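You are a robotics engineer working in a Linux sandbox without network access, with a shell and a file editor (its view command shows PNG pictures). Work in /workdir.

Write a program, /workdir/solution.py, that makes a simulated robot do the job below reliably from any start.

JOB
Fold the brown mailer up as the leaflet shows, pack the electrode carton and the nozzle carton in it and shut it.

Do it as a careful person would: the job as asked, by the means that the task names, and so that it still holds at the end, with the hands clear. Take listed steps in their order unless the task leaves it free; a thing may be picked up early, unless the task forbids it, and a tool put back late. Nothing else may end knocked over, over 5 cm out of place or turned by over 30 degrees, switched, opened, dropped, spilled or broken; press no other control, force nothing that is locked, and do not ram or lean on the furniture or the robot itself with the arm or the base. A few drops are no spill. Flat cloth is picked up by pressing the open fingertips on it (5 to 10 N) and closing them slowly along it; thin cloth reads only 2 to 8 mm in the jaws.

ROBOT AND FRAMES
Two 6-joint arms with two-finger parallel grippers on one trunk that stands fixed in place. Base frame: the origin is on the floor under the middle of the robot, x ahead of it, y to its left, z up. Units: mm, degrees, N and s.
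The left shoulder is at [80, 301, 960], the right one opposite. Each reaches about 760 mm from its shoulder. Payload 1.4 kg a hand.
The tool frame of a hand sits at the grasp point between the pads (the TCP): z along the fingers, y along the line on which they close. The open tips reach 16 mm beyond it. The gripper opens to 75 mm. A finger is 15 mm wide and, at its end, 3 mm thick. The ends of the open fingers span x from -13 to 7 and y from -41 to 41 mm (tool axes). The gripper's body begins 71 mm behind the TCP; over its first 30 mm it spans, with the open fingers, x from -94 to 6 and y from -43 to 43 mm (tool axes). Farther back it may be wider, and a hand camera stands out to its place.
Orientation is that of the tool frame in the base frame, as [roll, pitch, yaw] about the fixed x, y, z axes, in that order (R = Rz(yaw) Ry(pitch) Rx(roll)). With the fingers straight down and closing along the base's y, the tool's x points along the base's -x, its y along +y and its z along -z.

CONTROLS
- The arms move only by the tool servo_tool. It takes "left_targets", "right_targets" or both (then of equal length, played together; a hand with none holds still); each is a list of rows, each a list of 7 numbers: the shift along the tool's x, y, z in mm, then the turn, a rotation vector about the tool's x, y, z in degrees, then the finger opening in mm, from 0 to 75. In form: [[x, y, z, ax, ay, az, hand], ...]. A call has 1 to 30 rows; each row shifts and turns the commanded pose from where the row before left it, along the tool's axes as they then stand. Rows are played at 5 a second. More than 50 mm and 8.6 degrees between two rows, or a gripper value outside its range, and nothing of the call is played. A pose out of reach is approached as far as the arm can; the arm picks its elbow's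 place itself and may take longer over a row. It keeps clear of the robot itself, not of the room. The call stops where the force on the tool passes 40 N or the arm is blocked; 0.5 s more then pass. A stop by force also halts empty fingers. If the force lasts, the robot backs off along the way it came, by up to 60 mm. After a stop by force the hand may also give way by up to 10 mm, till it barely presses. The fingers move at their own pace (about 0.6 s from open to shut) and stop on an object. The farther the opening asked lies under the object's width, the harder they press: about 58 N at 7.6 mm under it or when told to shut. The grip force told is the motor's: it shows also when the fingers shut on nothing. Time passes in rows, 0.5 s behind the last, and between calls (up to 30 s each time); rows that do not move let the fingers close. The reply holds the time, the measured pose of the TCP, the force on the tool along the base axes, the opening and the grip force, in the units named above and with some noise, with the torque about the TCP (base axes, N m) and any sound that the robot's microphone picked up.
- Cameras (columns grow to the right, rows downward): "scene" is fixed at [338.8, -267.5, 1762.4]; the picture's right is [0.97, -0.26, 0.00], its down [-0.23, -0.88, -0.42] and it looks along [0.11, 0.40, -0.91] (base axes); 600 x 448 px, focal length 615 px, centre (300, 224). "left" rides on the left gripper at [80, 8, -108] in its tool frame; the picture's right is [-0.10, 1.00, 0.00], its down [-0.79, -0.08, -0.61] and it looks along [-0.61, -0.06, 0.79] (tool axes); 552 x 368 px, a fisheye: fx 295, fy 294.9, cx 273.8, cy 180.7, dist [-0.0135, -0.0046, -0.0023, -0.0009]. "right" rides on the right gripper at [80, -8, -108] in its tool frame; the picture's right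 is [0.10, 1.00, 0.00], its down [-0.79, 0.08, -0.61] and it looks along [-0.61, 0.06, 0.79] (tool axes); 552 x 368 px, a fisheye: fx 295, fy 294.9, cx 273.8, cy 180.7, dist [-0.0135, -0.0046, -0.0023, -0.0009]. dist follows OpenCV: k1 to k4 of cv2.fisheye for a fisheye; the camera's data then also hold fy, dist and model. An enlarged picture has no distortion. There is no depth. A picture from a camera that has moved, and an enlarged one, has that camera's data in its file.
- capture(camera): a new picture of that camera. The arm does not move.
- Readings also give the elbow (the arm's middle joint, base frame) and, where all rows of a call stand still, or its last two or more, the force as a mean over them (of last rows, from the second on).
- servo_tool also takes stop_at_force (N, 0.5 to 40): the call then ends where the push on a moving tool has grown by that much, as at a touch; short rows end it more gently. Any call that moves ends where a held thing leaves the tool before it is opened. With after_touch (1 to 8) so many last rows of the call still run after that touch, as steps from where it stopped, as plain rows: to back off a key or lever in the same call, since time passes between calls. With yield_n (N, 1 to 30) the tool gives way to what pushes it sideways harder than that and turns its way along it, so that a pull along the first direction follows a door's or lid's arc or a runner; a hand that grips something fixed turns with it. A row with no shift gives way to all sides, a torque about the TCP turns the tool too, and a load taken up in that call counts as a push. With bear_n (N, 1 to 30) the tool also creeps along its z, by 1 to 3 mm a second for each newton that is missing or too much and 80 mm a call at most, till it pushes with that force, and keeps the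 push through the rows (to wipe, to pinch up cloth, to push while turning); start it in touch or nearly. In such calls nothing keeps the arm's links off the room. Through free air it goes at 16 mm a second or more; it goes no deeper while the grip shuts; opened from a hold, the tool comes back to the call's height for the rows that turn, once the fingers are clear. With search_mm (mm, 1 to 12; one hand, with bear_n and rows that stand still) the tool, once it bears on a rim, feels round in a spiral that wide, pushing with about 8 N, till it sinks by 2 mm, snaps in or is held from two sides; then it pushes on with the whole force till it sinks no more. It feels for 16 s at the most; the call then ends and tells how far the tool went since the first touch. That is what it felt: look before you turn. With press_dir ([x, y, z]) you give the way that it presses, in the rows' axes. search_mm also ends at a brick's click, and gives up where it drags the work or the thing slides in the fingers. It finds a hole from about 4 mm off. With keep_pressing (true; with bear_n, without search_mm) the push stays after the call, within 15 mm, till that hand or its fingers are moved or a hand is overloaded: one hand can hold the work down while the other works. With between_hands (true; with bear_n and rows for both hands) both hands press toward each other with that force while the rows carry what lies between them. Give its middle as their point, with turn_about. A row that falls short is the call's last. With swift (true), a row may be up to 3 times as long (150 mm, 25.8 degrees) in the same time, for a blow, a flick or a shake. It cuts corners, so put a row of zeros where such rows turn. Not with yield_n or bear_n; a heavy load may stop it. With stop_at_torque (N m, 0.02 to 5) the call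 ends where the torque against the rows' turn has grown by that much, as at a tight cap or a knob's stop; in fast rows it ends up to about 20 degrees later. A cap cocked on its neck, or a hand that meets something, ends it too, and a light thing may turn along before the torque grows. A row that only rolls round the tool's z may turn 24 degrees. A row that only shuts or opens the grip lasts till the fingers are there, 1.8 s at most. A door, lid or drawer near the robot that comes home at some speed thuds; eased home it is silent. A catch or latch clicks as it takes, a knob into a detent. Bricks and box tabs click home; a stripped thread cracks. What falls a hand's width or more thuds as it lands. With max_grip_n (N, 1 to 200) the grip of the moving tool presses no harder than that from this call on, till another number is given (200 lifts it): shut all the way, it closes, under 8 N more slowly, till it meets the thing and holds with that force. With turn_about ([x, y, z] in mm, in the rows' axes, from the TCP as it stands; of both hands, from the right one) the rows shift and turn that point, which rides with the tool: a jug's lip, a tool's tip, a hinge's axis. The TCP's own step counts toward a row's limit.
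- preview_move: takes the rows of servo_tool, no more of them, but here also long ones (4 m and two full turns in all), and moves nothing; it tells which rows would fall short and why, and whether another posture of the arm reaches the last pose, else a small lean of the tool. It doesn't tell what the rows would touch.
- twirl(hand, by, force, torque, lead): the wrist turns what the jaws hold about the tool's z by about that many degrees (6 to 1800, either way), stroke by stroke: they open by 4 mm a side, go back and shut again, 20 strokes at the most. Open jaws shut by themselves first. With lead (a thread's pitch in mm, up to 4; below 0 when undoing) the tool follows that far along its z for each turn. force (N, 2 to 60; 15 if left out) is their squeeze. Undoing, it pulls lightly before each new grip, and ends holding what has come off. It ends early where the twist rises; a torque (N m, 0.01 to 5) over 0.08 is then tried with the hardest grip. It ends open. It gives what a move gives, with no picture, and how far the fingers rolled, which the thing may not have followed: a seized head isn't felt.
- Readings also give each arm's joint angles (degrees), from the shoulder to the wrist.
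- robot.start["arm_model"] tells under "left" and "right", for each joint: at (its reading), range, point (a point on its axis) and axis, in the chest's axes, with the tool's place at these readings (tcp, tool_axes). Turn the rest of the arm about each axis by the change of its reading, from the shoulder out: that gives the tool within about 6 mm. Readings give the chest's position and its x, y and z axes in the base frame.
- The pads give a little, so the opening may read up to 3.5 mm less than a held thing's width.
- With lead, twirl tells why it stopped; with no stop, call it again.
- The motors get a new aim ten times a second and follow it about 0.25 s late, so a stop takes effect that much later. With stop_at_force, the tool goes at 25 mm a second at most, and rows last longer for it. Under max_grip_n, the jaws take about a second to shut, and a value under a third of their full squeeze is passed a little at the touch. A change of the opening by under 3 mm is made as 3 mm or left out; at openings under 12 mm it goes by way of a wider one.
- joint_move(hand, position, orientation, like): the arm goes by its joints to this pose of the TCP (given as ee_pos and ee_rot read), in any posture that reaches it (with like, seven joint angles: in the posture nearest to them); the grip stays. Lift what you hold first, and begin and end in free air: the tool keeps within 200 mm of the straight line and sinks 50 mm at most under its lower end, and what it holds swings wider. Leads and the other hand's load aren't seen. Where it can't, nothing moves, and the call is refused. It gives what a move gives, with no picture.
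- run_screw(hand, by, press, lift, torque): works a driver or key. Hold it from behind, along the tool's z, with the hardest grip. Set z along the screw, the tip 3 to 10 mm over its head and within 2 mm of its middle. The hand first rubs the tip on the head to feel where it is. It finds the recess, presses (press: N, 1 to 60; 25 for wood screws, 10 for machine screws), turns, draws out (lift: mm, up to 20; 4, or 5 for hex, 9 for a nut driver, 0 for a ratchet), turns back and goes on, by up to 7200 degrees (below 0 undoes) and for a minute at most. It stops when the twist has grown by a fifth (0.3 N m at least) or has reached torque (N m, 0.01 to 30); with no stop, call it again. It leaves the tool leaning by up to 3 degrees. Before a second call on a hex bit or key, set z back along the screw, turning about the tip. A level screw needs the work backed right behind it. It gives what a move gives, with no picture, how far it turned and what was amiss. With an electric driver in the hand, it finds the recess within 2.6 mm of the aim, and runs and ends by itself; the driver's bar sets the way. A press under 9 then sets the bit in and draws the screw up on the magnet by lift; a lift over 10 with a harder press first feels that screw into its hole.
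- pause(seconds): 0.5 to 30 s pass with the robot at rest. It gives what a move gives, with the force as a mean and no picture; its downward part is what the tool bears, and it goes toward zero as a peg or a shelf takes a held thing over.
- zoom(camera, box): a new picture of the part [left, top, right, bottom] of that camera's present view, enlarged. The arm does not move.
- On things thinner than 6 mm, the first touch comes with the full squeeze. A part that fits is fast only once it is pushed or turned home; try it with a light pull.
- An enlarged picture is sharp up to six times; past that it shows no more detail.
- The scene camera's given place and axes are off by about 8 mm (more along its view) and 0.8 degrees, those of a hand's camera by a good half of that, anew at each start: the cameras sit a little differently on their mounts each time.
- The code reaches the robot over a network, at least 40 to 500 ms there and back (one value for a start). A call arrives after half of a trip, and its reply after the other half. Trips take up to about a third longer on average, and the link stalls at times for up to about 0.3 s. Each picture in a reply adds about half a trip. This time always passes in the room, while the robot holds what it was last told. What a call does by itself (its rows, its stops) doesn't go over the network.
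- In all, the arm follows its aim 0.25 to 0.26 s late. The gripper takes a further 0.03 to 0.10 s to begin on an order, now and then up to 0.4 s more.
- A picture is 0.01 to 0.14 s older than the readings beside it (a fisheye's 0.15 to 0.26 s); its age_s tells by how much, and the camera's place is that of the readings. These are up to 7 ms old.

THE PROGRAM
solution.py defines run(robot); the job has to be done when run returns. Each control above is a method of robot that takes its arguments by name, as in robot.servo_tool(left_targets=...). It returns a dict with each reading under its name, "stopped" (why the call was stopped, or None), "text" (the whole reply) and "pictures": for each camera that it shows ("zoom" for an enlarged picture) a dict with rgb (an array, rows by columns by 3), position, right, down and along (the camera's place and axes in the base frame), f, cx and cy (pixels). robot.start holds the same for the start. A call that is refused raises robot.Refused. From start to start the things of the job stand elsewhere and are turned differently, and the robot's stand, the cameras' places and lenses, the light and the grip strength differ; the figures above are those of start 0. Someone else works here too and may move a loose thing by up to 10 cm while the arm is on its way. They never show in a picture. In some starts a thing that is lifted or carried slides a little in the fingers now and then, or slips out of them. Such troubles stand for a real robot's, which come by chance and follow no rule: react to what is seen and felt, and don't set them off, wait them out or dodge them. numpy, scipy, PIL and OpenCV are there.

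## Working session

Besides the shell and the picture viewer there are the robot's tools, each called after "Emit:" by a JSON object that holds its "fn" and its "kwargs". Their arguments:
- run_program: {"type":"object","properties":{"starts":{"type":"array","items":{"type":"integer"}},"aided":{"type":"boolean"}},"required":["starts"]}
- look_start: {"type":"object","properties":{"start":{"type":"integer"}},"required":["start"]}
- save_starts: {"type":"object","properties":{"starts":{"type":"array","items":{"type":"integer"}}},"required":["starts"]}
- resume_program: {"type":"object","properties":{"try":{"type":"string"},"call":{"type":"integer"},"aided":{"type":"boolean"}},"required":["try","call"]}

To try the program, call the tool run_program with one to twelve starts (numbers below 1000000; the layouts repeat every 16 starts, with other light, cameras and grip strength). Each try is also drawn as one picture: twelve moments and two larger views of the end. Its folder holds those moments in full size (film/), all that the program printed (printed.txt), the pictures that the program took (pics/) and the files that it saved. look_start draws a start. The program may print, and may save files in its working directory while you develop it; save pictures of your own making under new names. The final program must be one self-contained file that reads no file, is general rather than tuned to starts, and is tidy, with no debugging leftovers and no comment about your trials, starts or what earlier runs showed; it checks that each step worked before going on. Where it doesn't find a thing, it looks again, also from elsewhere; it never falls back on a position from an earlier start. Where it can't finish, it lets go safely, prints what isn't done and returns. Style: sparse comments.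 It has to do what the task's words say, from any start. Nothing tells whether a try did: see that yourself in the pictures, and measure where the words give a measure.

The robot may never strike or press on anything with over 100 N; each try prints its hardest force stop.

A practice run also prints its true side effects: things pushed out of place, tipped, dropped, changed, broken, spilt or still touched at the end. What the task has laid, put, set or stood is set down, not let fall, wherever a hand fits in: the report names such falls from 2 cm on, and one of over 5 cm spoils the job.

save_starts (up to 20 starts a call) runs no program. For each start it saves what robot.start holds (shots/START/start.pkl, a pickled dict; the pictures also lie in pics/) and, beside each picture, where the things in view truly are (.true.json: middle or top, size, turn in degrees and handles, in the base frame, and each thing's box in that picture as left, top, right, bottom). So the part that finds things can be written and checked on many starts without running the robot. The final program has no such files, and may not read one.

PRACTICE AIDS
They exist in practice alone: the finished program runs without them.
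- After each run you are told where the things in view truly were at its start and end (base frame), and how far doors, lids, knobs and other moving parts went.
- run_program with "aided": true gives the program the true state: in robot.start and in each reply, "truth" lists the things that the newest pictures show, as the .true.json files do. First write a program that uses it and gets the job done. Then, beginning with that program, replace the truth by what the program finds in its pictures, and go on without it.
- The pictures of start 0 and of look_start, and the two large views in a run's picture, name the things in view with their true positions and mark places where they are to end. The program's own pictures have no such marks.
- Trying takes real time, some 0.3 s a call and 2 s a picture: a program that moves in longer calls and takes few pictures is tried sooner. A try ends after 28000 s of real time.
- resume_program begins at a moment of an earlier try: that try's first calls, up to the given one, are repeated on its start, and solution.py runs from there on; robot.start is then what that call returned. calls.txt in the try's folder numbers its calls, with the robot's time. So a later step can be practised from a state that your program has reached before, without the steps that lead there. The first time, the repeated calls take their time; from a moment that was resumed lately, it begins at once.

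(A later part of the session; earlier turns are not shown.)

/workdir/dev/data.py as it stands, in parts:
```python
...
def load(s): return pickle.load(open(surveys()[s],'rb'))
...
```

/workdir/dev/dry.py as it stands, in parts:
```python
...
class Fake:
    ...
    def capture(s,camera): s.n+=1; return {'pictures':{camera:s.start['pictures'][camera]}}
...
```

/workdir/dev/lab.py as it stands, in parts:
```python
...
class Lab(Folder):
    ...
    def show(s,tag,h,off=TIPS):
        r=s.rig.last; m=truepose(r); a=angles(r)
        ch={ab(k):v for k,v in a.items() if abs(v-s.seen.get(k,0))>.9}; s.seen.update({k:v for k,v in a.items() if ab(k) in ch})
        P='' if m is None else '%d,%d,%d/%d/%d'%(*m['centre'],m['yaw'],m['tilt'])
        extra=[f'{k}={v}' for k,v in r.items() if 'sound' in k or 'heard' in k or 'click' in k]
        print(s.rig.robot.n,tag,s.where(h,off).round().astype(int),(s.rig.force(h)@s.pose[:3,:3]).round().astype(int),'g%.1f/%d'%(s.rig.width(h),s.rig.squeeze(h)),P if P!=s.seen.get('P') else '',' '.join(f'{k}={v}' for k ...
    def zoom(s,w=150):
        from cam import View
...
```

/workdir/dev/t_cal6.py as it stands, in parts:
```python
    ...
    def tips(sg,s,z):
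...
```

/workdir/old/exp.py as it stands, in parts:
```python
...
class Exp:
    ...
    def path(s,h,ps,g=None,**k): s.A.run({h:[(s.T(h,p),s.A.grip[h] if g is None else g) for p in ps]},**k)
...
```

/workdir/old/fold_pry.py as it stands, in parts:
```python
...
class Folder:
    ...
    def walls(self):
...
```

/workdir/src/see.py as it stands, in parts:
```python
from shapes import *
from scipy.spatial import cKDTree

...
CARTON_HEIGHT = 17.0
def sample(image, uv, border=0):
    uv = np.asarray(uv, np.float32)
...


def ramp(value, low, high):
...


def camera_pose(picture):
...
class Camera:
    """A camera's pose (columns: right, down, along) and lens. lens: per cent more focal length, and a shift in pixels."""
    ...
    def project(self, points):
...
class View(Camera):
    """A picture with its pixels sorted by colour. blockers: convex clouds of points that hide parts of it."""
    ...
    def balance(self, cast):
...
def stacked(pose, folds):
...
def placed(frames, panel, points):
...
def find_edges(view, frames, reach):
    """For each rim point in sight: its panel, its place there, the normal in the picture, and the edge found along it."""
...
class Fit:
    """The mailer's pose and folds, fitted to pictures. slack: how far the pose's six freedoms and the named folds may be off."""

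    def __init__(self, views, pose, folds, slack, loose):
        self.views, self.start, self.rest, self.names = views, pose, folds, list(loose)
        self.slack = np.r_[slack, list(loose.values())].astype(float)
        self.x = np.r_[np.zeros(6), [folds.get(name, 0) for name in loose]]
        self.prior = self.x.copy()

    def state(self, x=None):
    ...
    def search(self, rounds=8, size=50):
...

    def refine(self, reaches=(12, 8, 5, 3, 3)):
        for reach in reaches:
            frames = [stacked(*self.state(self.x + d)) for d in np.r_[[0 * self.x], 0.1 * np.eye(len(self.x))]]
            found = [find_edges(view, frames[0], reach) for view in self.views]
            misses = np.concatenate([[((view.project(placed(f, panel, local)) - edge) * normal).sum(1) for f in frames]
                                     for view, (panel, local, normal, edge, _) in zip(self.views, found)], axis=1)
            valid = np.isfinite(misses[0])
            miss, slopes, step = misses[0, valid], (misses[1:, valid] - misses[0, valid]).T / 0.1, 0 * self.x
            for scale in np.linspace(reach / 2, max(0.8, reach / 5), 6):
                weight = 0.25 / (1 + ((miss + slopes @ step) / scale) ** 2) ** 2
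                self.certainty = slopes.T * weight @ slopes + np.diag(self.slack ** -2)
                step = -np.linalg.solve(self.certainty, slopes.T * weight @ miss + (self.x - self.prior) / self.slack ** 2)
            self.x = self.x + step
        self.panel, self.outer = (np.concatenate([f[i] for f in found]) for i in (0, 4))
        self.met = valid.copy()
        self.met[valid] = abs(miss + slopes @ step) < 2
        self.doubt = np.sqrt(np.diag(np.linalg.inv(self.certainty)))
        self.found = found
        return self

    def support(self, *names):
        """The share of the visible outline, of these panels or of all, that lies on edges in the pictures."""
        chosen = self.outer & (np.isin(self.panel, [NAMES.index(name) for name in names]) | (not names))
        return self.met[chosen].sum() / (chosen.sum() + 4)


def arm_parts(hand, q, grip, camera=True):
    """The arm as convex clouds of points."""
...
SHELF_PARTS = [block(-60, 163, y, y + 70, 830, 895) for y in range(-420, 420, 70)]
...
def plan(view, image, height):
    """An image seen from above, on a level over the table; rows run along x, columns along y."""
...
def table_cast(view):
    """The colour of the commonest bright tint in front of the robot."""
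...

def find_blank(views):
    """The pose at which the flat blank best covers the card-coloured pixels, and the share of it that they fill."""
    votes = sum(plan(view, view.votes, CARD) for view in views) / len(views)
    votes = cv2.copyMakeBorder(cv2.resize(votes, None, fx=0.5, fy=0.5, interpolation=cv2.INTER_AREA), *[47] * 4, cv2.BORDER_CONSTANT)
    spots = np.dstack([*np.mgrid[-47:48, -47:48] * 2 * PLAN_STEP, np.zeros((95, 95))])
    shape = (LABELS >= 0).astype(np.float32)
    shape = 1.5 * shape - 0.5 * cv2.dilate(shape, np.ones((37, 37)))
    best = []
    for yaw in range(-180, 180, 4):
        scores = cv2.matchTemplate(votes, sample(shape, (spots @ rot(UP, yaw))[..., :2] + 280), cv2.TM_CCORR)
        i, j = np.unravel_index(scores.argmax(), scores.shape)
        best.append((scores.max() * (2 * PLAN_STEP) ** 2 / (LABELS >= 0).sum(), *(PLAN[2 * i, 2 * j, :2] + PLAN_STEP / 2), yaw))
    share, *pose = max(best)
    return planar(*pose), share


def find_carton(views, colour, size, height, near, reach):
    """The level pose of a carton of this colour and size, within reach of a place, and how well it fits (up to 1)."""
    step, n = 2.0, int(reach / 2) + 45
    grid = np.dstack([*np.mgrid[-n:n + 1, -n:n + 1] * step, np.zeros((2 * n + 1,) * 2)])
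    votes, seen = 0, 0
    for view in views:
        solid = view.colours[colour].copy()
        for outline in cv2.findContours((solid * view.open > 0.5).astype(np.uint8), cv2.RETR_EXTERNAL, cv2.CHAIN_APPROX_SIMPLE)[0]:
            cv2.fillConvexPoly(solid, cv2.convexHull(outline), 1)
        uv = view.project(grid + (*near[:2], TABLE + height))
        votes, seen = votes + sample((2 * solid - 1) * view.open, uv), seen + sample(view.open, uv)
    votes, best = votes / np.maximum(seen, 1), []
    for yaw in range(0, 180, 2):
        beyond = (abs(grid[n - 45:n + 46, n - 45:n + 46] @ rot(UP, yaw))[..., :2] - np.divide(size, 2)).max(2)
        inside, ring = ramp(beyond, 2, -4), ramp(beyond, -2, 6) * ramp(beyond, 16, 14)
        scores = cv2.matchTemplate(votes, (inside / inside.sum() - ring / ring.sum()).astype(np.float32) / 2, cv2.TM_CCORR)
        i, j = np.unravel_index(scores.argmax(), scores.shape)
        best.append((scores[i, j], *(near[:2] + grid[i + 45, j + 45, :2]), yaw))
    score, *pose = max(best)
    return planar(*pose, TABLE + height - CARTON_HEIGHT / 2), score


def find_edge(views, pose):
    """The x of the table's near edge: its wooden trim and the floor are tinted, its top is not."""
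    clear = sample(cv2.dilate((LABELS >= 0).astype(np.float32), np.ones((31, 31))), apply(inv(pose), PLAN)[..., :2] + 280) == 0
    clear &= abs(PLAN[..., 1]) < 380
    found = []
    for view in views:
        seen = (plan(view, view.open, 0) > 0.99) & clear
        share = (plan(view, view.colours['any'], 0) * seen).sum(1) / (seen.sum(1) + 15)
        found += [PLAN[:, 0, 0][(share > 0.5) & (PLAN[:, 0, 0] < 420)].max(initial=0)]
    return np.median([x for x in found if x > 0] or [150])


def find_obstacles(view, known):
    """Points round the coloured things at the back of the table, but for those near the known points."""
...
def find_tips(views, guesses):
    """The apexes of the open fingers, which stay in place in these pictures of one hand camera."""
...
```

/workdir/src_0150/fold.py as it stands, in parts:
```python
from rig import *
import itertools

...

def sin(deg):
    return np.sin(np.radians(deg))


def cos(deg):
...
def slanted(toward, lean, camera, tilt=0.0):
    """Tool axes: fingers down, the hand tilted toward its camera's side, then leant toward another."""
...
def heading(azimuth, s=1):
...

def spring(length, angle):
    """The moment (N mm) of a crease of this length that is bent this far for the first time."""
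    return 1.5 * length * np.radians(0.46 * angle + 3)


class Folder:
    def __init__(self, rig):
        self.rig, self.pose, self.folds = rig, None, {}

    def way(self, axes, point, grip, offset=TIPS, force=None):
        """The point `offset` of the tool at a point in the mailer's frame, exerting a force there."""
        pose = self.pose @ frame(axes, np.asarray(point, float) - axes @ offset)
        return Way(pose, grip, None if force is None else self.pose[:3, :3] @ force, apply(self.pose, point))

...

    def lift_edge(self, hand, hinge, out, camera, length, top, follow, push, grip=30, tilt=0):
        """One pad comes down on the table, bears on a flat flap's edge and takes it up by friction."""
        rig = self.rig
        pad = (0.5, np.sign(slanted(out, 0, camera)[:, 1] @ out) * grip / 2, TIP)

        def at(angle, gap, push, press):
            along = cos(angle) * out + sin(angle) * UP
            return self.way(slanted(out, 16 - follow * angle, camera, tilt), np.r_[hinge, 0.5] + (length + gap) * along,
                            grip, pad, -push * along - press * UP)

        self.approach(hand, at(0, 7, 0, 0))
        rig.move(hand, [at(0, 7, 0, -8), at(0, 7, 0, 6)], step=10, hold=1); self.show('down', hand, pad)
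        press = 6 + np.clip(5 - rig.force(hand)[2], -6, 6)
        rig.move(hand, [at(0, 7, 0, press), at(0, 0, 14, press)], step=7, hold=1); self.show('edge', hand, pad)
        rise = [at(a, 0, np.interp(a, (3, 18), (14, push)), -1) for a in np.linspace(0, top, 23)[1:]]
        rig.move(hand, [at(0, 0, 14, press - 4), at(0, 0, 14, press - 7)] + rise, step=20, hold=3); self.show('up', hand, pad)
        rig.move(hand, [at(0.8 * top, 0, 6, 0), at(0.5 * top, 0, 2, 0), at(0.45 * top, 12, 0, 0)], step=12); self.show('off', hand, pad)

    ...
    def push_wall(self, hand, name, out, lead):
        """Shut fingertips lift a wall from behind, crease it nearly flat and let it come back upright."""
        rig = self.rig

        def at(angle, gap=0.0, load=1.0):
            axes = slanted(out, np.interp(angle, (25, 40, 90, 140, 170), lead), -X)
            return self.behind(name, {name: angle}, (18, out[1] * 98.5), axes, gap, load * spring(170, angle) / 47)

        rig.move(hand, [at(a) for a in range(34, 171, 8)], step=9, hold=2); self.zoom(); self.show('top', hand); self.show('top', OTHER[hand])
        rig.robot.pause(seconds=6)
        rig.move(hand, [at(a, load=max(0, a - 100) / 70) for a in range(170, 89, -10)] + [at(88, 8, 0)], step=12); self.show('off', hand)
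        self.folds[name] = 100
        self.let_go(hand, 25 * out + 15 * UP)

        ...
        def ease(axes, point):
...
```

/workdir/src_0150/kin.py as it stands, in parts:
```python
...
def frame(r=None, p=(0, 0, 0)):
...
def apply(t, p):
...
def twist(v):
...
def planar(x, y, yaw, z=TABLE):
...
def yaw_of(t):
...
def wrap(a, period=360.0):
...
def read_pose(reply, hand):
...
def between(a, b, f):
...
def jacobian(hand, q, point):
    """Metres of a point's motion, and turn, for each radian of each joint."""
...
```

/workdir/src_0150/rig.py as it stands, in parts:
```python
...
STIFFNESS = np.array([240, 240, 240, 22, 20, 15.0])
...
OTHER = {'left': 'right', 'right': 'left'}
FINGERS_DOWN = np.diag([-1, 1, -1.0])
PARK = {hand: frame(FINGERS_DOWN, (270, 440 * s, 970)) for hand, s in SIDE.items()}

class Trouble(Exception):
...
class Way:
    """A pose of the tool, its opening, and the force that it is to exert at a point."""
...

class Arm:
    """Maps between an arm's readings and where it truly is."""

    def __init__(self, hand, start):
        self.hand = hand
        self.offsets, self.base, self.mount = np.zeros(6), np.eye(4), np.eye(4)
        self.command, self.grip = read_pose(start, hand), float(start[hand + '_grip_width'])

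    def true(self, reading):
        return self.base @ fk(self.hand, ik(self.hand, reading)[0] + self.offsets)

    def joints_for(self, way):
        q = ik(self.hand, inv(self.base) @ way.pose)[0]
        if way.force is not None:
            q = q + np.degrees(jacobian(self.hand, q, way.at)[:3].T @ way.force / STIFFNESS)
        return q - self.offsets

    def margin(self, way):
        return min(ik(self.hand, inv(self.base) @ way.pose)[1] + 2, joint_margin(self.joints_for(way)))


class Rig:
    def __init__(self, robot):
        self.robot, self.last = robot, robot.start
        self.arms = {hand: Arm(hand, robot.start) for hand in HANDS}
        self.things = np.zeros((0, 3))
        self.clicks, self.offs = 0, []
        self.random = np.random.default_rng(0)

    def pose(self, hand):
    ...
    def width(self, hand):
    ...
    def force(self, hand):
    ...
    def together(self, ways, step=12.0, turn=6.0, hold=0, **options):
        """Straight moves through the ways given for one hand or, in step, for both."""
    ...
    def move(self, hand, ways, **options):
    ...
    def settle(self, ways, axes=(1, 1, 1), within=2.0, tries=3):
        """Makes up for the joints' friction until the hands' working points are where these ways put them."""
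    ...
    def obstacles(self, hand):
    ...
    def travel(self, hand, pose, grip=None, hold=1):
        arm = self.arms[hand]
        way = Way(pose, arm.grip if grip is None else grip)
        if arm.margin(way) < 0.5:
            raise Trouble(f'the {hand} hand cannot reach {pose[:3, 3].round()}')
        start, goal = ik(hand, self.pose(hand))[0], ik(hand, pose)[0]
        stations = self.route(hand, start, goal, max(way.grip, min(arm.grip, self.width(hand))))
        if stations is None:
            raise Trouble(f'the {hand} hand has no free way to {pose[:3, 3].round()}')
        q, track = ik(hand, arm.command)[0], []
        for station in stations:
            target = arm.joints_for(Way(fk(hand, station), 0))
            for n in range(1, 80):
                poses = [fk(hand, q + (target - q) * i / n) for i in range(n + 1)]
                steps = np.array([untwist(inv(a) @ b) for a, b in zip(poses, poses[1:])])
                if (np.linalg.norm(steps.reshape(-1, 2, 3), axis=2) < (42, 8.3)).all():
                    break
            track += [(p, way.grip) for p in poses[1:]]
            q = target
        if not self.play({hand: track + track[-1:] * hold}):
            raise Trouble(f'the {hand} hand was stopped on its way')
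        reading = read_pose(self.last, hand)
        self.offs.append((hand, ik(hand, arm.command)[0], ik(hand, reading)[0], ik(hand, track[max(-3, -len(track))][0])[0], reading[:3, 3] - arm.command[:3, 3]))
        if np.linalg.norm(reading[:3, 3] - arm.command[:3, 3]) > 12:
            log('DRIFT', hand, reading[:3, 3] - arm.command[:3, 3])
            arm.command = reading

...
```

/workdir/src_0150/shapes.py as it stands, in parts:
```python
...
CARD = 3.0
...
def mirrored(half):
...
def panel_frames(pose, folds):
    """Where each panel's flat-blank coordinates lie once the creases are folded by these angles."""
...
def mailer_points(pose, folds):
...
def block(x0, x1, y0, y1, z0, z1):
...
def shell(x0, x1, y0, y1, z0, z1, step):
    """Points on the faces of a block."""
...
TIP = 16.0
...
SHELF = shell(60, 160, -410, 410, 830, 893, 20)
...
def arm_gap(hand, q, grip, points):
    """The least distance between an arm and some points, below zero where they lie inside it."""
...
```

View /workdir/v/m.png

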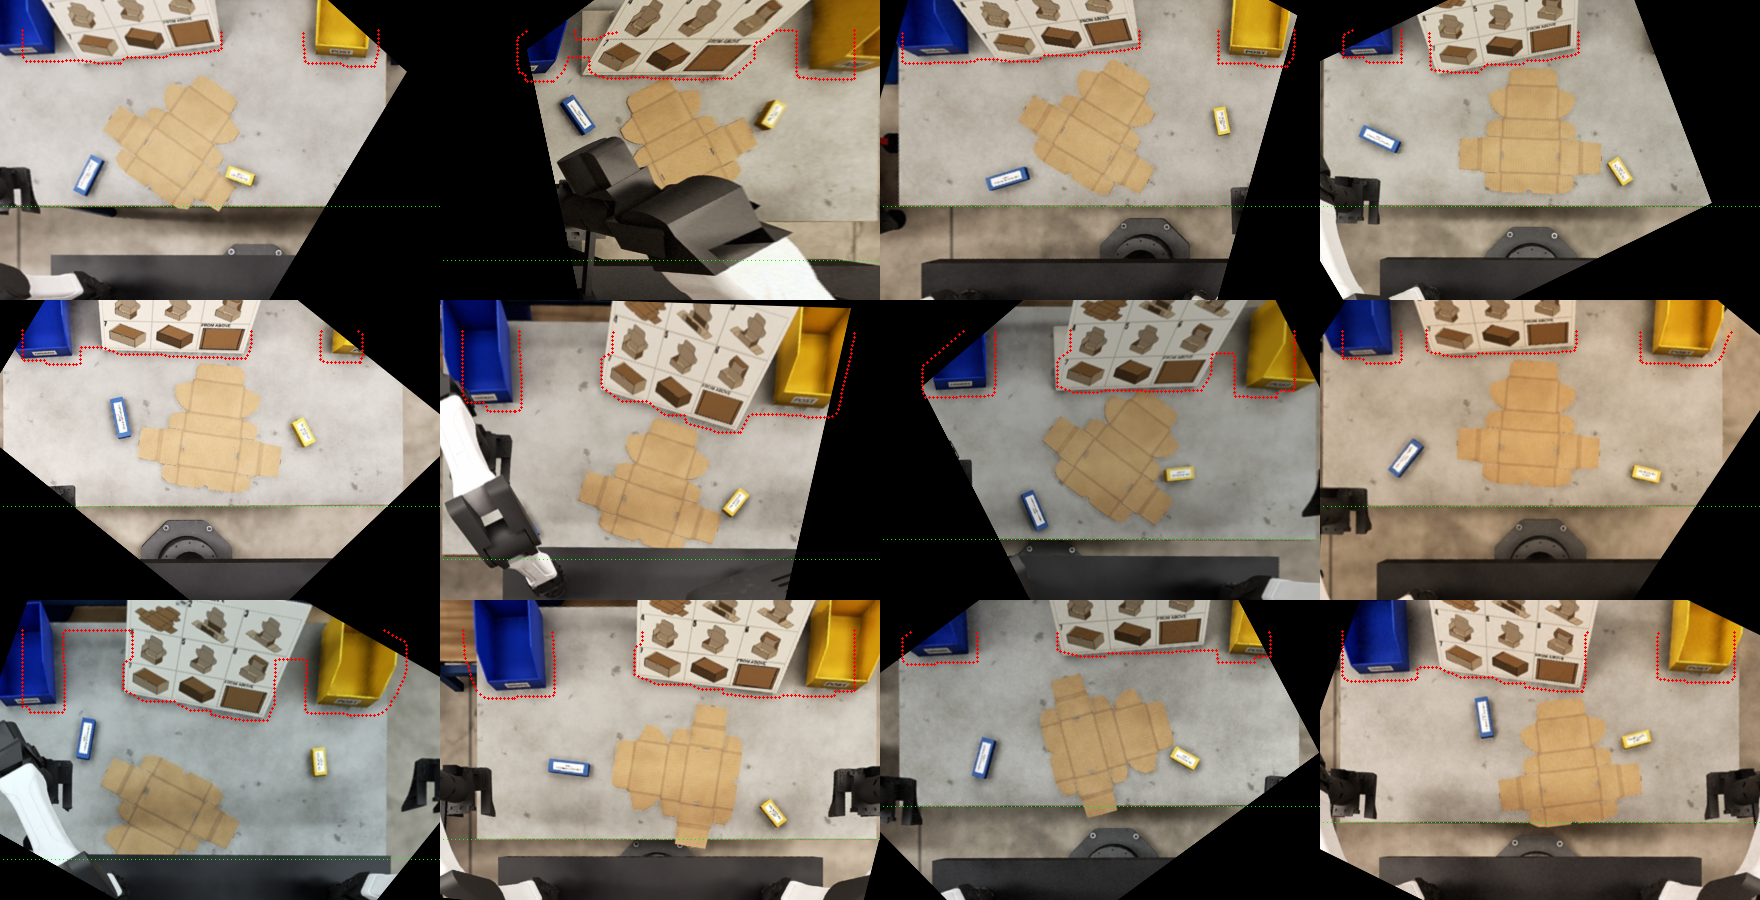

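```bash
cd /workdir; python3 - <<'E'
s=open('src/rig.py').read()
a=s.index('class Arm:'); b=s.index('    def margin(self, way):')
s=s[:a]+'''def sag(hand, q):
    """How far the joints give, unseen by their motors, under the hand's weight."""
    torque = -9.81 * jacobian(hand, q, apply(fk(hand, q), (-35, 0, -105)))[2]
    return torque * (0, 0.1, 0.1, 0.2, 0.2, 0) + np.tanh(10 * torque) * (0, 0, 0, 0.08, 0.08, 0)


def base_error(errors):
    return frame(None, (400, 0, TABLE)) @ twist(errors[6:12]) @ frame(None, (-400, 0, -TABLE))


class Arm:
    """Maps between an arm's readings and where it truly is. errors: of its joints, its base, its camera's mount and lens."""

    def __init__(self, hand, start):
        self.hand, self.errors = hand, np.zeros(21)
        self.command, self.grip = read_pose(start, hand), float(start[hand + '_grip_width'])

    def sagged(self, reading):
        q = ik(self.hand, reading)[0]
        return q + sag(self.hand, q)

    def true(self, reading):
        return base_error(self.errors) @ fk(self.hand, self.sagged(reading) + self.errors[:6])

    def joints_for(self, way):
        q = ik(self.hand, inv(base_error(self.errors)) @ way.pose)[0]
        if way.force is not None:
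            q = q + np.degrees(jacobian(self.hand, q, way.at)[:3].T @ way.force / STIFFNESS)
        return q - self.errors[:6] - sag(self.hand, q - self.errors[:6])

'''+s[b:]
s=s.replace("ik(self.hand, inv(self.base) @ way.pose)[1] + 2","ik(self.hand, way.pose)[1] + 2")
s=s.replace("PARK = {hand: frame(FINGERS_DOWN, (270, 440 * s, 970)) for hand, s in SIDE.items()}","PARK = {hand: frame(rot(UP, 25 * s) @ FINGERS_DOWN, (215, 510 * s, 950)) for hand, s in SIDE.items()}")
s=s.replace("        self.clicks, self.offs = 0, []\n","        self.clicks = 0\n")
a=s.index("        self.offs.append("); b=s.index("        if np.linalg.norm(reading[:3, 3] - arm.command")
s=s[:a]+s[b:]
open('src/rig.py','w').write(s)
s=open('src/see.py').read()
s=s.replace("from shapes import *\n","from rig import *\n")
s=s.replace("""        share = (plan(view, view.colours['any'], 0) * seen).sum(1) / (seen.sum(1) + 15)
""","""        share = (cv2.dilate(plan(view, view.colours['any'] * view.open, 0), np.ones((3, 1))) * seen).sum(1) / (seen.sum(1) + 15)
""")
s=s.replace("""        self.panel, self.outer = (np.concatenate([f[i] for f in found]) for i in (0, 4))
""","""        self.panel, self.local, self.normal, self.edge, self.outer = map(np.concatenate, zip(*found))
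""").replace("        self.found = found\n","")
open('src/see.py','w').write(s)
E
cat > src/eyes.py <<'E'
from see import *

CAMERAS = (*HANDS, 'scene')
HAND_SLACK = np.r_[[2.0] * 6, 3, 3, 3, 0.3, 0.7, 0.3, 3, 3, 4.5, 0.35, 0.35, 0.35, 0.3, 2, 2]
ERROR_SLACK = np.r_[HAND_SLACK, HAND_SLACK, [0.001] * 12, 8, 8, 10, 0.9, 0.9, 0.9, 0.3, 0.001, 0.001]
SHAKE = np.array([0.5, 0.5, 0.5, 0.07, 0.07, 0.07])
APEXES = np.array([(6.5, -39, TIP), (6.5, 39, TIP)])
FISHEYE_GAIN, EDGE_BIAS = 0.7, -0.26


class Shot:
    """A picture, and how the arm that carries its camera stood."""

    def __init__(self, rig, name, picture):
        self.name, self.picture, self.mount = name, picture, camera_pose(picture)
        if name in HANDS:
            reading = read_pose(rig.last, name)
            self.q, self.mount = rig.arms[name].sagged(reading), inv(reading) @ self.mount

    def tool(self, errors):
        return base_error(errors) @ fk(self.name, self.q + errors[:6]) if self.name in HANDS else np.eye(4)

    def camera(self, errors):
        lens = errors[18:] + (FISHEYE_GAIN * (self.name in HANDS), 0, 0)
        return self.picture, self.tool(errors) @ self.mount @ twist(errors[12:18]), lens


class Eyes:
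    """Takes pictures, and learns from sights of the flat blank how the arms and cameras are off."""

    def __init__(self, rig):
        self.rig, self.casts, self.sights, self.tips, self.blanks = rig, {}, [], {}, []
        self.x = np.zeros(63)

    def errors(self, name):
        return self.x[21 * CAMERAS.index(name):][:21]

    def take(self, name, points=None):
        """A new view; of the scene camera, enlarged round these points if any are given."""
        robot = self.rig.robot
        if name == 'scene' and points is not None:
            picture = robot.start['pictures'][name]
            uv = Camera(*Shot(self.rig, name, picture).camera(self.errors(name))).project(points)
            size = np.array(picture['rgb'].shape[1::-1])
            low = np.clip(uv.min(0) - 12, 0, size - 80)
            high = np.clip(uv.max(0) + 12, low + 80, size)
            picture = robot.zoom(camera=name, box=np.r_[low, high].astype(int).tolist())['pictures']['zoom']
        else:
            picture = robot.capture(camera=name)['pictures'][name]
        return self.view(Shot(self.rig, name, picture))

    def view(self, shot):
        rig = self.rig
        arms = [part for hand in HANDS for part in arm_parts(hand, ik(hand, rig.pose(hand))[0], rig.width(hand), hand != shot.name)]
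        view = View(*shot.camera(self.errors(shot.name)), SHELF_PARTS + arms)
        view.shot = shot
        if self.casts.get(shot.name) is None:
            self.casts[shot.name] = table_cast(view)
        view.balance(np.zeros(3) if self.casts[shot.name] is None else self.casts[shot.name])
        return view

    def renewed(self, view):
        Camera.__init__(view, *view.shot.camera(self.errors(view.shot.name)))
        return view

    def blank(self, index=-1, x=None):
        index %= len(self.blanks)
        return self.blanks[index] @ planar(*(self.x[63 + 3 * index:][:3] if x is None else x), 0)

    def new_blank(self, pose):
        self.blanks.append(pose)
        self.x = np.r_[self.x, 0, 0, 0]

    def learn(self, view):
        """Takes in a view of the newest blank, if its outline shows there."""
        known = sum(shot.name == view.shot.name for shot, *_ in self.sights)
        slack = np.array([22, 22, 10, 2.5, 2.5, 3])
        for scale in (0.3, 1, 1.6)[known < 2:]:
            fit = Fit([view], self.blank(), {}, scale * slack, {}).search().refine()
            fit = Fit([view], fit.state()[0], {}, slack, {}).refine((3,))
            if fit.support() > 0.72 and fit.met.sum() > 70:
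                self.sights.append((view.shot, len(self.blanks) - 1, fit.local[fit.met], fit.normal[fit.met], fit.edge[fit.met]))
                self.solve()
                return True
        return False

    def learn_tips(self, views):
        shot = views[0].shot
        self.tips[shot.name] = find_tips(views, Camera(shot.picture, shot.mount).project(APEXES))
        self.solve()

    def misses(self, sight, z):
        shot, index, local, normal, edge = sight
        uv = Camera(*shot.camera(z)).project(apply(self.blank(index, z[21:]), local))
        return ((uv - edge) * normal).sum(1) + EDGE_BIAS

    def tip_misses(self, shot, z):
        return (Camera(*shot.camera(z)).project(apply(shot.tool(z), APEXES)) - self.tips[shot.name]).ravel() / 1.5

    def solve(self):
        slack = np.r_[ERROR_SLACK, [30, 30, 4] * len(self.blanks)]
        for _ in range(2):
            certainty, pull = np.diag(slack ** -2.0), -self.x / slack ** 2
            for sight in self.sights:
                shot, index = sight[:2]
                used = np.r_[21 * CAMERAS.index(shot.name) + np.arange(21), 63 + 3 * index + np.arange(3)]
                for misses, subject, shaken in [(self.misses, sight, 1)] + [(self.tip_misses, shot, 0)] * (shot.name in self.tips):
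                    miss = misses(subject, self.x[used])
                    slopes = np.array([misses(subject, self.x[used] + d) - miss for d in 0.01 * np.eye(24)]).T / 0.01
                    own = slopes[:, 12:18] * SHAKE * shaken
                    weighed = slopes.T - slopes.T @ own @ np.linalg.solve(own.T @ own + np.eye(6), own.T)
                    certainty[np.ix_(used, used)] += weighed @ slopes
                    pull[used] -= weighed @ miss
            self.x = self.x + np.linalg.solve(certainty, pull)
        for hand, arm in self.rig.arms.items():
            arm.errors = self.errors(hand)
E
python3 - <<'E'
import sys; sys.path.insert(0,'/workdir/src')
from eyes import *
for h in HANDS: print(ik(h,PARK[h]), arm_gap(h,ik(h,PARK[h])[0],75,SHELF))
E
```

```text
(array([-49.55238896,   6.56479006, 104.47648583,  68.95872411,
        90.        , -24.55238896]), np.float64(19.041275887707698)) 50.0
(array([-49.55238896,   6.56479006, 104.47648583,  68.95872411,
        90.        , -24.55238896]), np.float64(19.041275887707698)) 50.0
```

```bash
cd /workdir; python3 - <<'E'
s=open('src/see.py').read()
a=s.index('def find_carton('); b=s.index('def find_edge(')
s=s[:a]+'''def find_carton(view, colour, size, near, reach):
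    """The pose of a carton of this colour and size that lies level within reach of a place, and how well it fits (up to 1)."""
    n, top = int(reach / 2) + 48, near + CARTON_HEIGHT * UP
    grid = np.dstack([*np.mgrid[-n:n + 1, -n:n + 1] * 2.0, np.zeros((2 * n + 1,) * 2)])
    solid = view.colours[colour].copy()
    for outline in cv2.findContours((solid * view.open > 0.5).astype(np.uint8), cv2.RETR_EXTERNAL, cv2.CHAIN_APPROX_SIMPLE)[0]:
        cv2.fillConvexPoly(solid, cv2.convexHull(outline), 1)
    votes, best = sample((2 * solid - 1) * view.open, view.project(grid + top)), []
    to_eye, patch = view.pose[:3, 3] - near, grid[n - 48:n + 49, n - 48:n + 49]
    for yaw in range(0, 180, 2):
        beyond = np.min([(abs((patch / (1 - f) - f * to_eye) @ rot(UP, yaw))[..., :2] - np.divide(size, 2)).max(2)
                         for f in np.linspace(0, CARTON_HEIGHT / to_eye[2], 3)], 0)
        inside, ring = ramp(beyond, 3, -5), ramp(beyond, -3, 5) * ramp(beyond, 16, 14)
        scores = cv2.matchTemplate(votes, (inside / inside.sum() - ring / ring.sum()).astype(np.float32) / 2, cv2.TM_CCORR)
        i, j = np.unravel_index(scores.argmax(), scores.shape)
        best.append((scores[i, j], *(near + grid[i + 48, j + 48])[:2], yaw))
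    score, *pose = max(best)
    return planar(*pose, near[2]), score


'''+s[b:]
a=s.index('    def refine(self'); b=s.index('    def support(self')
s=s[:a]+'''    def refine(self, reaches=(12, 8, 5, 3, 3), shake=0.001):
        """Draws the outline onto the edges nearby. Each camera's place may be off by shake."""
        size, shifts = len(self.x), np.zeros(3 * len(self.views))
        slack, homes = np.r_[self.slack, shifts + shake], [view.pose for view in self.views]
        for reach in reaches:
            frames = [stacked(*self.state(self.x + d)) for d in np.r_[[0 * self.x], 0.1 * np.eye(size)]]
            found, misses = [], []
            for k, view in enumerate(self.views):
                view.pose = frame(None, shifts[3 * k:][:3]) @ homes[k]
                panel, local, normal, edge, outer = find_edges(view, frames[0], reach)
                points = [placed(f, panel, local) for f in frames]
                points += [points[0] - d[3 * k:][:3] for d in 0.1 * np.eye(len(shifts))]
                found.append((panel, local, normal, edge, outer))
                misses.append(((view.project(np.array(points)) - edge) * normal).sum(2))
                view.pose = homes[k]
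            misses = np.concatenate(misses, axis=1)
            valid = np.isfinite(misses[0])
            miss, slopes, step = misses[0, valid], (misses[1:, valid] - misses[0, valid]).T / 0.1, 0 * slack
            for scale in np.linspace(reach / 2, max(0.8, reach / 5), 6):
                weight = 0.25 / (1 + ((miss + slopes @ step) / scale) ** 2) ** 2
                certainty = slopes.T * weight @ slopes + np.diag(slack ** -2)
                step = -np.linalg.solve(certainty, slopes.T * weight @ miss + np.r_[self.x - self.prior, shifts] / slack ** 2)
            self.x, shifts = self.x + step[:size], shifts + step[size:]
        self.panel, self.local, self.normal, self.edge, self.outer = map(np.concatenate, zip(*found))
        self.met = valid.copy()
        self.met[valid] = abs(miss + slopes @ step) < 2
        self.doubt = np.sqrt(np.diag(np.linalg.inv(certainty)))[:size]
        return self

'''+s[b:]
open('src/see.py','w').write(s)

s=open('src/fold.py').read()
a=s.index('def sin(deg)'); b=s.index('def spring(')
helpers=s[a:b]
a2=s.index('class Folder:'); b2=s.index('    def lift_edge(')
open('/tmp/old_head.py','w').write(s[a2:b2])
s='from bench import *\n\n\n'+s[b:a2]+'class Folder(Bench):\n    """The steps of the leaflet."""\n\n'+s[b2:]
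s=s.replace(' self.zoom();','').replace('; self.zoom()','').replace('        self.zoom()\n','')
open('src/fold.py','w').write(s)
open('/tmp/helpers.py','w').write(helpers)
E
cat > /tmp/b1.py <<'E'
from eyes import *
import itertools

X, Y = np.array([1.0, 0, 0]), np.array([0, 1.0, 0])
TIPS = (0.5, 0, TIP)
MIDDLE = np.array([0, 70, 0.0])
DRAG_SPOTS = np.array(mirrored([(55, -85), (108, -75), (60, 0), (118, -30), (118, 30), (185, 0), (108, 75), (55, 80),
                                (55, 135), (55, 185)]), float)
CARTONS = {'electrode': ('blue', (118, 38), 'left'), 'nozzle': ('yellow', (80, 36), 'right')}
# Where the left hand looks from: azimuth and size of its lean, azimuth of its camera, tilt, fingertips' height.
FIRST_SIGHTS = ((90, 0, 180, 0, 170), (180, 0, 180, 30, 130), (180, 20, 90, 40, 90), (90, 55, 180, 0, 80))
MORE_SIGHTS = ((90, 28, 180, 22, 130), (90, 45, 180, 10, 60), (100, 42, 225, 0, 100), (180, 0, 180, 10, 110), (180, 0, 90, 8, 150))


E
cat > /tmp/b2.py <<'E'
def raised(way, height, grip):
    return Way(frame(None, height * UP) @ way.pose, grip)


def carton_points(name, pose):
    half = np.divide(CARTONS[name][1], 2)
    return apply(pose, shell(-half[0], half[0], -half[1], half[1], 0, CARTON_HEIGHT, 12))


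def crowding(points, others, room):
    """How many of the others lie within this room of the points, seen from above."""
    return (cKDTree(points[:, :2]).query(others[:, :2], distance_upper_bound=room)[0] < room).sum()


class Bench:
    """Keeps track of what is on the table and lays it out. Points are in the mailer's frame unless told otherwise."""

    def __init__(self, rig):
        self.rig, self.eyes = rig, Eyes(rig)
        self.pose, self.folds, self.cartons = None, {}, {}
        self.fixtures, self.edge = np.zeros((0, 3)), None

    def way(self, axes, point, grip, offset=TIPS, force=None):
        """The point `offset` of the tool at a point, exerting a force there."""
        pose = self.pose @ frame(axes, np.asarray(point, float) - axes @ offset)
        return Way(pose, grip, None if force is None else self.pose[:3, :3] @ force, apply(self.pose, point))

    def where(self, hand, offset=TIPS):
        return apply(inv(self.pose) @ self.rig.pose(hand), offset)

    def others(self):
        return np.concatenate([self.fixtures] + [carton_points(*item) for item in self.cartons.items()])

    def refresh(self):
        self.rig.things = np.concatenate([self.others()] + ([] if self.pose is None else [mailer_points(self.pose, self.folds)]))

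    def park(self, *hands):
        self.refresh()
        for hand in hands or HANDS:
            self.rig.park(hand)

    def approach(self, hand, way, back=(0, 0, 25)):
        self.refresh()
        self.rig.travel(hand, frame(None, self.pose[:3, :3] @ back) @ way.pose, way.grip)

    def behind(self, name, folds, spot, axes, gap=0.0, push=0.0, grip=0.0):
        """The shut fingertips against a panel's outer face, at a spot in the flat blank's coordinates."""
        panel = panel_frames(np.eye(4), {**self.folds, **folds})[name]
        normal = panel[:3, 2]
        reach = (block(-4.5, 5.5, -3, 3, -1, 0) @ axes.T @ normal).max()
        return self.way(axes, apply(panel, (*spot, 0)) - (reach + gap) * normal, grip, force=push * normal)

    def hold_down(self, hand, spot, axes, brace=0 * UP, press=22, grip=0):
        point = np.array([*spot, CARD + 3 * abs(axes[2, 1])])
        if np.linalg.norm(self.where(hand) - point) > 60:
            self.approach(hand, self.way(axes, point, grip))
        self.rig.move(hand, [self.way(axes, point + 6 * UP, grip), self.way(axes, point, grip, force=brace - 0.8 * press * UP)], step=10, hold=1)
        self.show('hold', hand)
        asked = 0.8 * press
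        for _ in range(3):
            missing = press - self.rig.force(hand)[2]
            if abs(missing) < 3:
                break
            asked += missing
            self.rig.move(hand, [self.way(axes, point, grip, force=brace - asked * UP)], hold=2); self.show('hold', hand)
        return asked

    def let_go(self, hand, shift=(0, 0, 30)):
        pose, grip = self.rig.pose(hand), self.rig.arms[hand].grip
        self.rig.move(hand, [Way(frame(None, s) @ pose, grip) for s in (6 * UP, self.pose[:3, :3] @ shift)], step=20)

    def peer(self, hand, target, azimuth, lean, camera, tilt, height):
        """A view from a hand's camera, aimed as nearly at a point on the table as the arm allows, or None."""
        rig, s = self.rig, SIDE[hand]
        axes = slanted(heading(s * azimuth), lean, heading(s * camera), tilt)
        eye, ray = axes @ (80, 0, -124) + height * UP, axes @ (-sin(24), 0, cos(24))
        self.refresh()
        for share in (0, 0.25, 0.5, 0.75, 1):
            tips = target + share * ((380, 140 * s, TABLE) - target) + ray * eye[2] / ray[2] - eye + height * UP
            pose = frame(axes, tips - axes @ TIPS)
            if rig.ease({hand: Way(pose, 75)}) > 22 and arm_gap(hand, ik(hand, pose)[0], 75, rig.obstacles(hand)) > 30:
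                rig.travel(hand, pose, 75, hold=3)
                return self.eyes.take(hand)

    def roam(self, hands, target):
        """Views of a place from one hand after the other, which is parked again unless the caller has seen enough."""
        for hand in hands:
            for sight in FIRST_SIGHTS[:3]:
                view = self.peer(hand, target, *sight)
                if view:
                    yield view
            self.park(hand)

    def find_blank(self):
        self.pose = None
        self.park()
        for view in itertools.chain([self.eyes.take('scene')], self.roam(HANDS, np.array([420, 0, TABLE]))):
            pose, share = find_blank(view)
            if share > 0.55:
                self.pose = pose
                return self.park()
        raise Trouble('the flat mailer is not to be seen')

    def blank_moved(self, before):
        """Whether the scene camera shows the blank elsewhere than in an earlier view."""
        fits = [Fit([self.eyes.renewed(view)], self.pose, {}, (20, 20, 0.1, 0.1, 0.1, 4), {}).search().refine()
                for view in (before, self.eyes.take('scene', mailer_points(self.pose, {})))]
        return np.linalg.norm(fits[0].x - fits[1].x) > 2 or fits[1].support() < fits[0].support() - 0.3

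    def survey(self, sights):
        """All cameras look at the flat blank, which tells how they and the arms are off. Returns their views."""
        eyes = self.eyes
        for _ in range(3):
            earlier, enough = list(eyes.sights), True
            self.park()
            eyes.new_blank(self.pose)
            views = [eyes.take('scene', mailer_points(self.pose, {}))]
            eyes.learn(views[0])
            for hand in HANDS:
                own = []
                for sight in sights:
                    view = self.peer(hand, apply(eyes.blank(), MIDDLE), *sight)
                    own += [view] * bool(view and eyes.learn(view))
                if len(own) > 2:
                    eyes.learn_tips(own)
                views, enough = views + own, enough and len(own) > 2
                self.park(hand)
            self.pose = eyes.blank()
            if not self.blank_moved(views[0]):
                if enough:
                    return [eyes.renewed(view) for view in views]
                sights = FIRST_SIGHTS + MORE_SIGHTS
            else:
                eyes.sights = earlier
                eyes.solve()
            self.find_blank()
        raise Trouble('the hand cameras do not show the flat mailer well enough')

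    def look(self, loose=None, hands=(), moved=4.0):
        """Fits the mailer's pose and folds to new pictures. loose: how many degrees these folds may be off."""
        loose = {**dict.fromkeys(self.folds, 4), **(loose or {})}
        views = [self.eyes.take('scene', mailer_points(self.pose, self.folds))] + [self.eyes.take(hand) for hand in hands]
        fit = Fit(views, self.pose, self.folds, (moved, moved, 0.5, 0.3, 0.3, moved / 2), loose).search().refine(shake=1.2)
        pose, self.folds = fit.state()
        self.pose = planar(*pose[:2, 3], yaw_of(pose))
        return fit

    def spot_carton(self, name, view, near=(430, 0, TABLE), reach=540):
        colour, size, _ = CARTONS[name]
        pose, score = find_carton(view, colour, size, np.array(near, float), reach)
        pose, score = find_carton(view, colour, size, pose[:3, 3], 20)
        if score > 0.62:
            self.cartons[name] = pose
        return score > 0.62

    def find_carton(self, name):
        hand = CARTONS[name][2]
        self.cartons.pop(name, None)
        for view in itertools.chain([self.eyes.take('scene')], *(self.roam([h], np.array([420, 300 * SIDE[h], TABLE])) for h in (hand, OTHER[hand]))):
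            if self.spot_carton(name, view):
                return
        raise Trouble(f'the {name} carton is not to be seen')

    def take_stock(self):
        view = self.eyes.take('scene')
        for name in CARTONS:
            self.spot_carton(name, view)
        known = [mailer_points(self.pose, self.folds)] + [carton_points(*item) for item in self.cartons.items()]
        self.fixtures = find_obstacles(view, np.concatenate(known))

    def pick(self, name, held):
        """Takes a carton across its width, the tool standing so in the carton's frame. Returns the carton's pose."""
        rig, (_, (_, width), hand) = self.rig, CARTONS[name]
        for _ in range(6):
            if name not in self.cartons:
                self.find_carton(name)
            self.refresh()

            def merit(pose):
                q = ik(hand, pose @ held)[0]
                return min(rig.ease({hand: Way(pose @ held, 62)}), 2 * arm_gap(hand, q, 62, self.fixtures)) - 0.02 * abs(q[5])

            pose = max((self.cartons[name] @ planar(0, 0, turn, 0) for turn in (0, 180)), key=merit)
            rig.travel(hand, raised(Way(pose @ held, 0), 65, 0).pose, 70, hold=2)
            if not self.spot_carton(name, self.eyes.take(hand), pose[:3, 3], 130):
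                self.park(hand)
                self.find_carton(name)
                continue
            off = inv(pose) @ self.cartons[name]
            if np.linalg.norm(off[:3, 3]) > 25 or abs(wrap(yaw_of(off), 180)) > 20:
                continue
            pose = pose @ planar(*off[:2, 3], wrap(yaw_of(off), 180), 0)
            way = Way(pose @ held, 64)
            rig.move(hand, [raised(way, 25, 64), way], hold=1); self.show('at', hand)
            if rig.last['stopped'] is None and rig.pose(hand)[2, 3] < way.pose[2, 3] + 6:
                rig.move(hand, [raised(way, 0, 0)], hold=4, max_grip_n=25); self.show('grip', hand)
                if self.holds(name):
                    return pose
            rig.move(hand, [raised(way, 0, 70)] * 3 + [raised(way, 65, 70)], max_grip_n=200)
        raise Trouble(f'the {name} carton cannot be gripped')

    def holds(self, name):
        _, (_, width), hand = CARTONS[name]
        return abs(self.rig.width(hand) - width) < 5

    def set_aside(self, name):
        """Puts a carton where it is out of the folding hands' way."""
        rig, hand, held = self.rig, CARTONS[name][2], frame(FINGERS_DOWN, (0, 0, TIP + 5))
        taken = np.r_[mailer_points(self.pose, self.folds), self.fixtures[self.fixtures[:, 2] == TABLE]]
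        places = [planar(max(400, self.edge + 85) + dx, y * SIDE[hand], 0) for y in (388, 410, 435) for dx in (0, 60)]
        place = min(places, key=lambda pose: crowding(carton_points(name, pose), taken, 22))
        for _ in range(4):
            start = self.pick(name, held)
            ends = [Way(pose @ held, 0) for pose in (start, place, place @ planar(0, 0, 180, 0))]
            end = max(ends[1:], key=lambda way: min(rig.ease({hand: Way(between(ends[0].pose, way.pose, f), 0)}) for f in (0.5, 1))
                      - 0.1 * abs(yaw_of(inv(ends[0].pose) @ way.pose)))
            rig.move(hand, [raised(ends[0], 17, 0), raised(end, 17, 0), raised(end, 1, 0)], step=25, hold=1); self.show('put', hand)
            arrived = self.holds(name)
            rig.move(hand, [raised(end, 1, 62)], hold=2, max_grip_n=200)
            rig.move(hand, [raised(end, 65, 62)], step=25)
            if arrived:
                self.cartons[name] = place
                return self.park(hand)
            self.park(hand)
            self.find_carton(name)
        raise Trouble(f'the {name} carton keeps slipping')

    def drag_ways(self, spot, axes, poses, height=0.0, press=0.0):
        points = np.array([apply(pose, (*spot, CARD + 1 + height)) for pose in poses])
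        steps = np.diff(points, axis=0, prepend=points[:1])
        drag = 0.6 * steps / (np.linalg.norm(steps, axis=1, keepdims=True) + 0.3)
        return [Way(frame(axes, p - axes @ TIPS), 0, press * (d - UP), p) for p, d in zip(points, drag)]

    def drag_holds(self, path):
        """For each hand a spot on the blank and tool axes that serve all along a path, or None."""
        rig = self.rig

        def choices(hand):
            for spot in DRAG_SPOTS:
                track = np.array([apply(pose, (*spot, 0)) for pose in path])
                if track[:, 0].min() > self.edge + 22:
                    for tilt in (-5, 12, -18):
                        axes = slanted(SIDE[hand] * Y, 10, -X, tilt)
                        if all(rig.ease({hand: way}) > 20 and arm_gap(hand, ik(hand, way.pose)[0], 0, self.fixtures) > 10
                               for way in self.drag_ways(spot, axes, path[::4])):
                            yield spot, axes, track[:, 1]
                            break

        pairs = [(min((left[2] - right[2]).min(), 170) - 0.2 * abs(np.linalg.norm(left[0] - right[0]) - 230)
                  - 0.15 * np.linalg.norm(left[0] + right[0]), {'left': left[:2], 'right': right[:2]})
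                 for left, right in itertools.product(*map(choices, HANDS))]
        score, holds = max(pairs, key=lambda pair: pair[0], default=(0, None))
        return holds if score > 90 else None

    def drag(self, path, holds):
        """Both hands bear on the flat blank, far apart, and draw it over the table."""
        rig = self.rig

        def both(*args):
            return {hand: self.drag_ways(*hold, *args) for hand, hold in holds.items()}

        self.refresh()
        for hand in sorted(HANDS, key=lambda h: abs(rig.pose(h)[1, 3] - both(path[:1])[OTHER[h]][0].at[1])):
            rig.travel(hand, both(path[:1], 25)[hand][0].pose, 0)
        rig.together(both(path[:1], 0, 8), step=9, hold=1); self.show('down', 'left'); self.show('down', 'right')
        holds = {hand: (self.where(hand)[:2], axes) for hand, (_, axes) in holds.items()}
        rig.together(both(path, 0, 8), step=10, hold=1)
        rig.settle({hand: track[-1] for hand, track in both(path, 0, 8).items()}, (1, 1, 0), within=3)
        self.pose = path[-1]; self.show('slid', 'left'); self.show('slid', 'right')
        rig.together({hand: [Way(frame(None, z * UP) @ rig.pose(hand), 0) for z in (-2, 5, 60)] for hand in HANDS}, step=14)

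    def lay_out(self):
        """Brings the blank to lie with its lid to the left, where both hands reach behind its long walls."""
        low = self.others()[self.others()[:, 2] < TABLE + 5]

        def crowded(pose):
            return crowding(mailer_points(pose, {}), low, 8)

        best = np.clip(self.edge + 130, 335, 395)
        goal = min((planar(x, -40, 0) for x in np.arange(best, 315, -8)), key=crowded)
        for _ in range(9):
            turn = -yaw_of(self.pose)
            if abs(turn) < 5 and np.linalg.norm(self.pose[:3, 3] - goal[:3, 3]) < 14:
                return
            options, start = [], apply(self.pose, MIDDLE)
            for share, reach, back in itertools.product((1, 0.6, 0.3, 0), (1, 0.5), (0, 15, 35, 60)):
                step = share * turn / np.ceil(abs(turn) / 52 + 0.01)
                middle = start + reach * (apply(goal, MIDDLE) - start) - back * X
                path = [planar(*(start + f * (middle - start))[:2], f * step - turn) @ frame(None, -MIDDLE) for f in np.linspace(0, 1, 9)]
                left = abs(turn - step) + 0.15 * np.linalg.norm(apply(goal, MIDDLE) - middle)
                options.append((left + 4 * sum(map(crowded, path[1:])), path))
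            for _, path in sorted(options, key=lambda option: option[0]):
                holds = self.drag_holds(path)
                if holds:
                    break
            else:
                break
            self.drag(path, holds)
            self.look(hands=HANDS, moved=10)
        raise Trouble('the flat mailer cannot be brought into place')

    def prepare(self):
        self.find_blank()
        self.take_stock()
        views = self.survey(FIRST_SIGHTS)
        self.edge = find_edge(views + [self.eyes.take('scene')], self.pose)
        self.take_stock()
        for name in CARTONS:
            self.set_aside(name)
        self.look(moved=10)
        self.lay_out()
        self.survey(MORE_SIGHTS)
E
cat /tmp/b1.py /tmp/helpers.py /tmp/b2.py > src/bench.py
python3 - <<'E'
s=open('/workdir/src/see.py').read()
s=s.replace("def find_blank(views):","def find_blank(view):").replace("""    votes = sum(plan(view, view.votes, CARD) for view in views) / len(views)
    votes = cv2.copyMakeBorder(cv2.resize(votes, None,""","""    votes = cv2.copyMakeBorder(cv2.resize(plan(view, view.votes, CARD), None,""")
open('/workdir/src/see.py','w').write(s)
E
grep -n "sync\|print(\|rig.park" src/fold.py
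```

```text
33:            self.sync()
34:            print('edge at', apply(panel_frames(np.eye(4), self.folds)[name], (*point, 0)))
71:        self.sync()
97:        print('carry', point, ease(axes, point))
281:        rig.park(holder)
322:            extra = rig.follow(both([at(lid, tuck)]), extra, step=5); self.show('enter', hand); print(extra)
```

```bash
cd /workdir; python3 - <<'E'
import sys; sys.path.insert(0,'/workdir/src')
from fold import *
sys.path.insert(0,'/workdir/dev')
import pickle
class R: start=pickle.load(open('/workdir/shots/14/start.pkl','rb'))
rig=Rig(R); J=Folder(rig); J.pose=planar(405,0,-90); J.folds=dict(front=90,back=90,lid=5,tuck=0)
J.refresh()
for sight in [(180,0,180,10,150),(180,0,180,20,130),(180,0,150,15,140),(180,0,135,15,140),(180,0,135,25,120),(180,0,120,20,130),(180,0,90,20,130),(180,10,110,30,110),(90,20,150,20,130),(90,30,180,20,120)]:
    azimuth,lean,camera,tilt,height=sight; s=1; hand='left'; target=np.array([420,0,740.])
    axes = slanted(heading(s * azimuth), lean, heading(s * camera), tilt)
    eye, ray = axes @ (80, 0, -124) + height * UP, axes @ (-sin(24), 0, cos(24))
    tips = target + ray * eye[2] / ray[2] - eye + height * UP; pose = frame(axes, tips - axes @ TIPS)
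    print(sight,tips.round(),apply(pose,(80,8,-108)).round(),round(rig.ease({hand: Way(pose, 75)})),round(arm_gap(hand, ik(hand, pose)[0], 75, rig.things)))
E
```

```text
(180, 0, 180, 10, 150) [346.   0. 890.] [246.   8. 998.] 50 26
(180, 0, 180, 20, 130) [326.   0. 870.] [209.   8. 959.] 48 42
(180, 0, 150, 15, 140) [347.  42. 880.] [257. 103. 979.] 50 16
(180, 0, 135, 15, 140) [360.  60. 880.] [289. 142. 979.] 50 4
(180, 0, 135, 25, 120) [347.  73. 860.] [264. 167. 939.] 50 21
(180, 0, 120, 20, 130) [373.  81. 870.] [321. 187. 959.] 50 1
(180, 0, 90, 20, 130) [420.  94. 870.] [428. 211. 959.] 50 7
(180, 10, 110, 30, 110) [357. 118. 850.] [309. 244. 910.] 50 42
(90, 20, 150, 20, 130) [313. 113. 870.] [215. 205. 932.] 33 50
(90, 30, 180, 20, 120) [318.  69. 860.] [201. 121. 933.] 26 45
```

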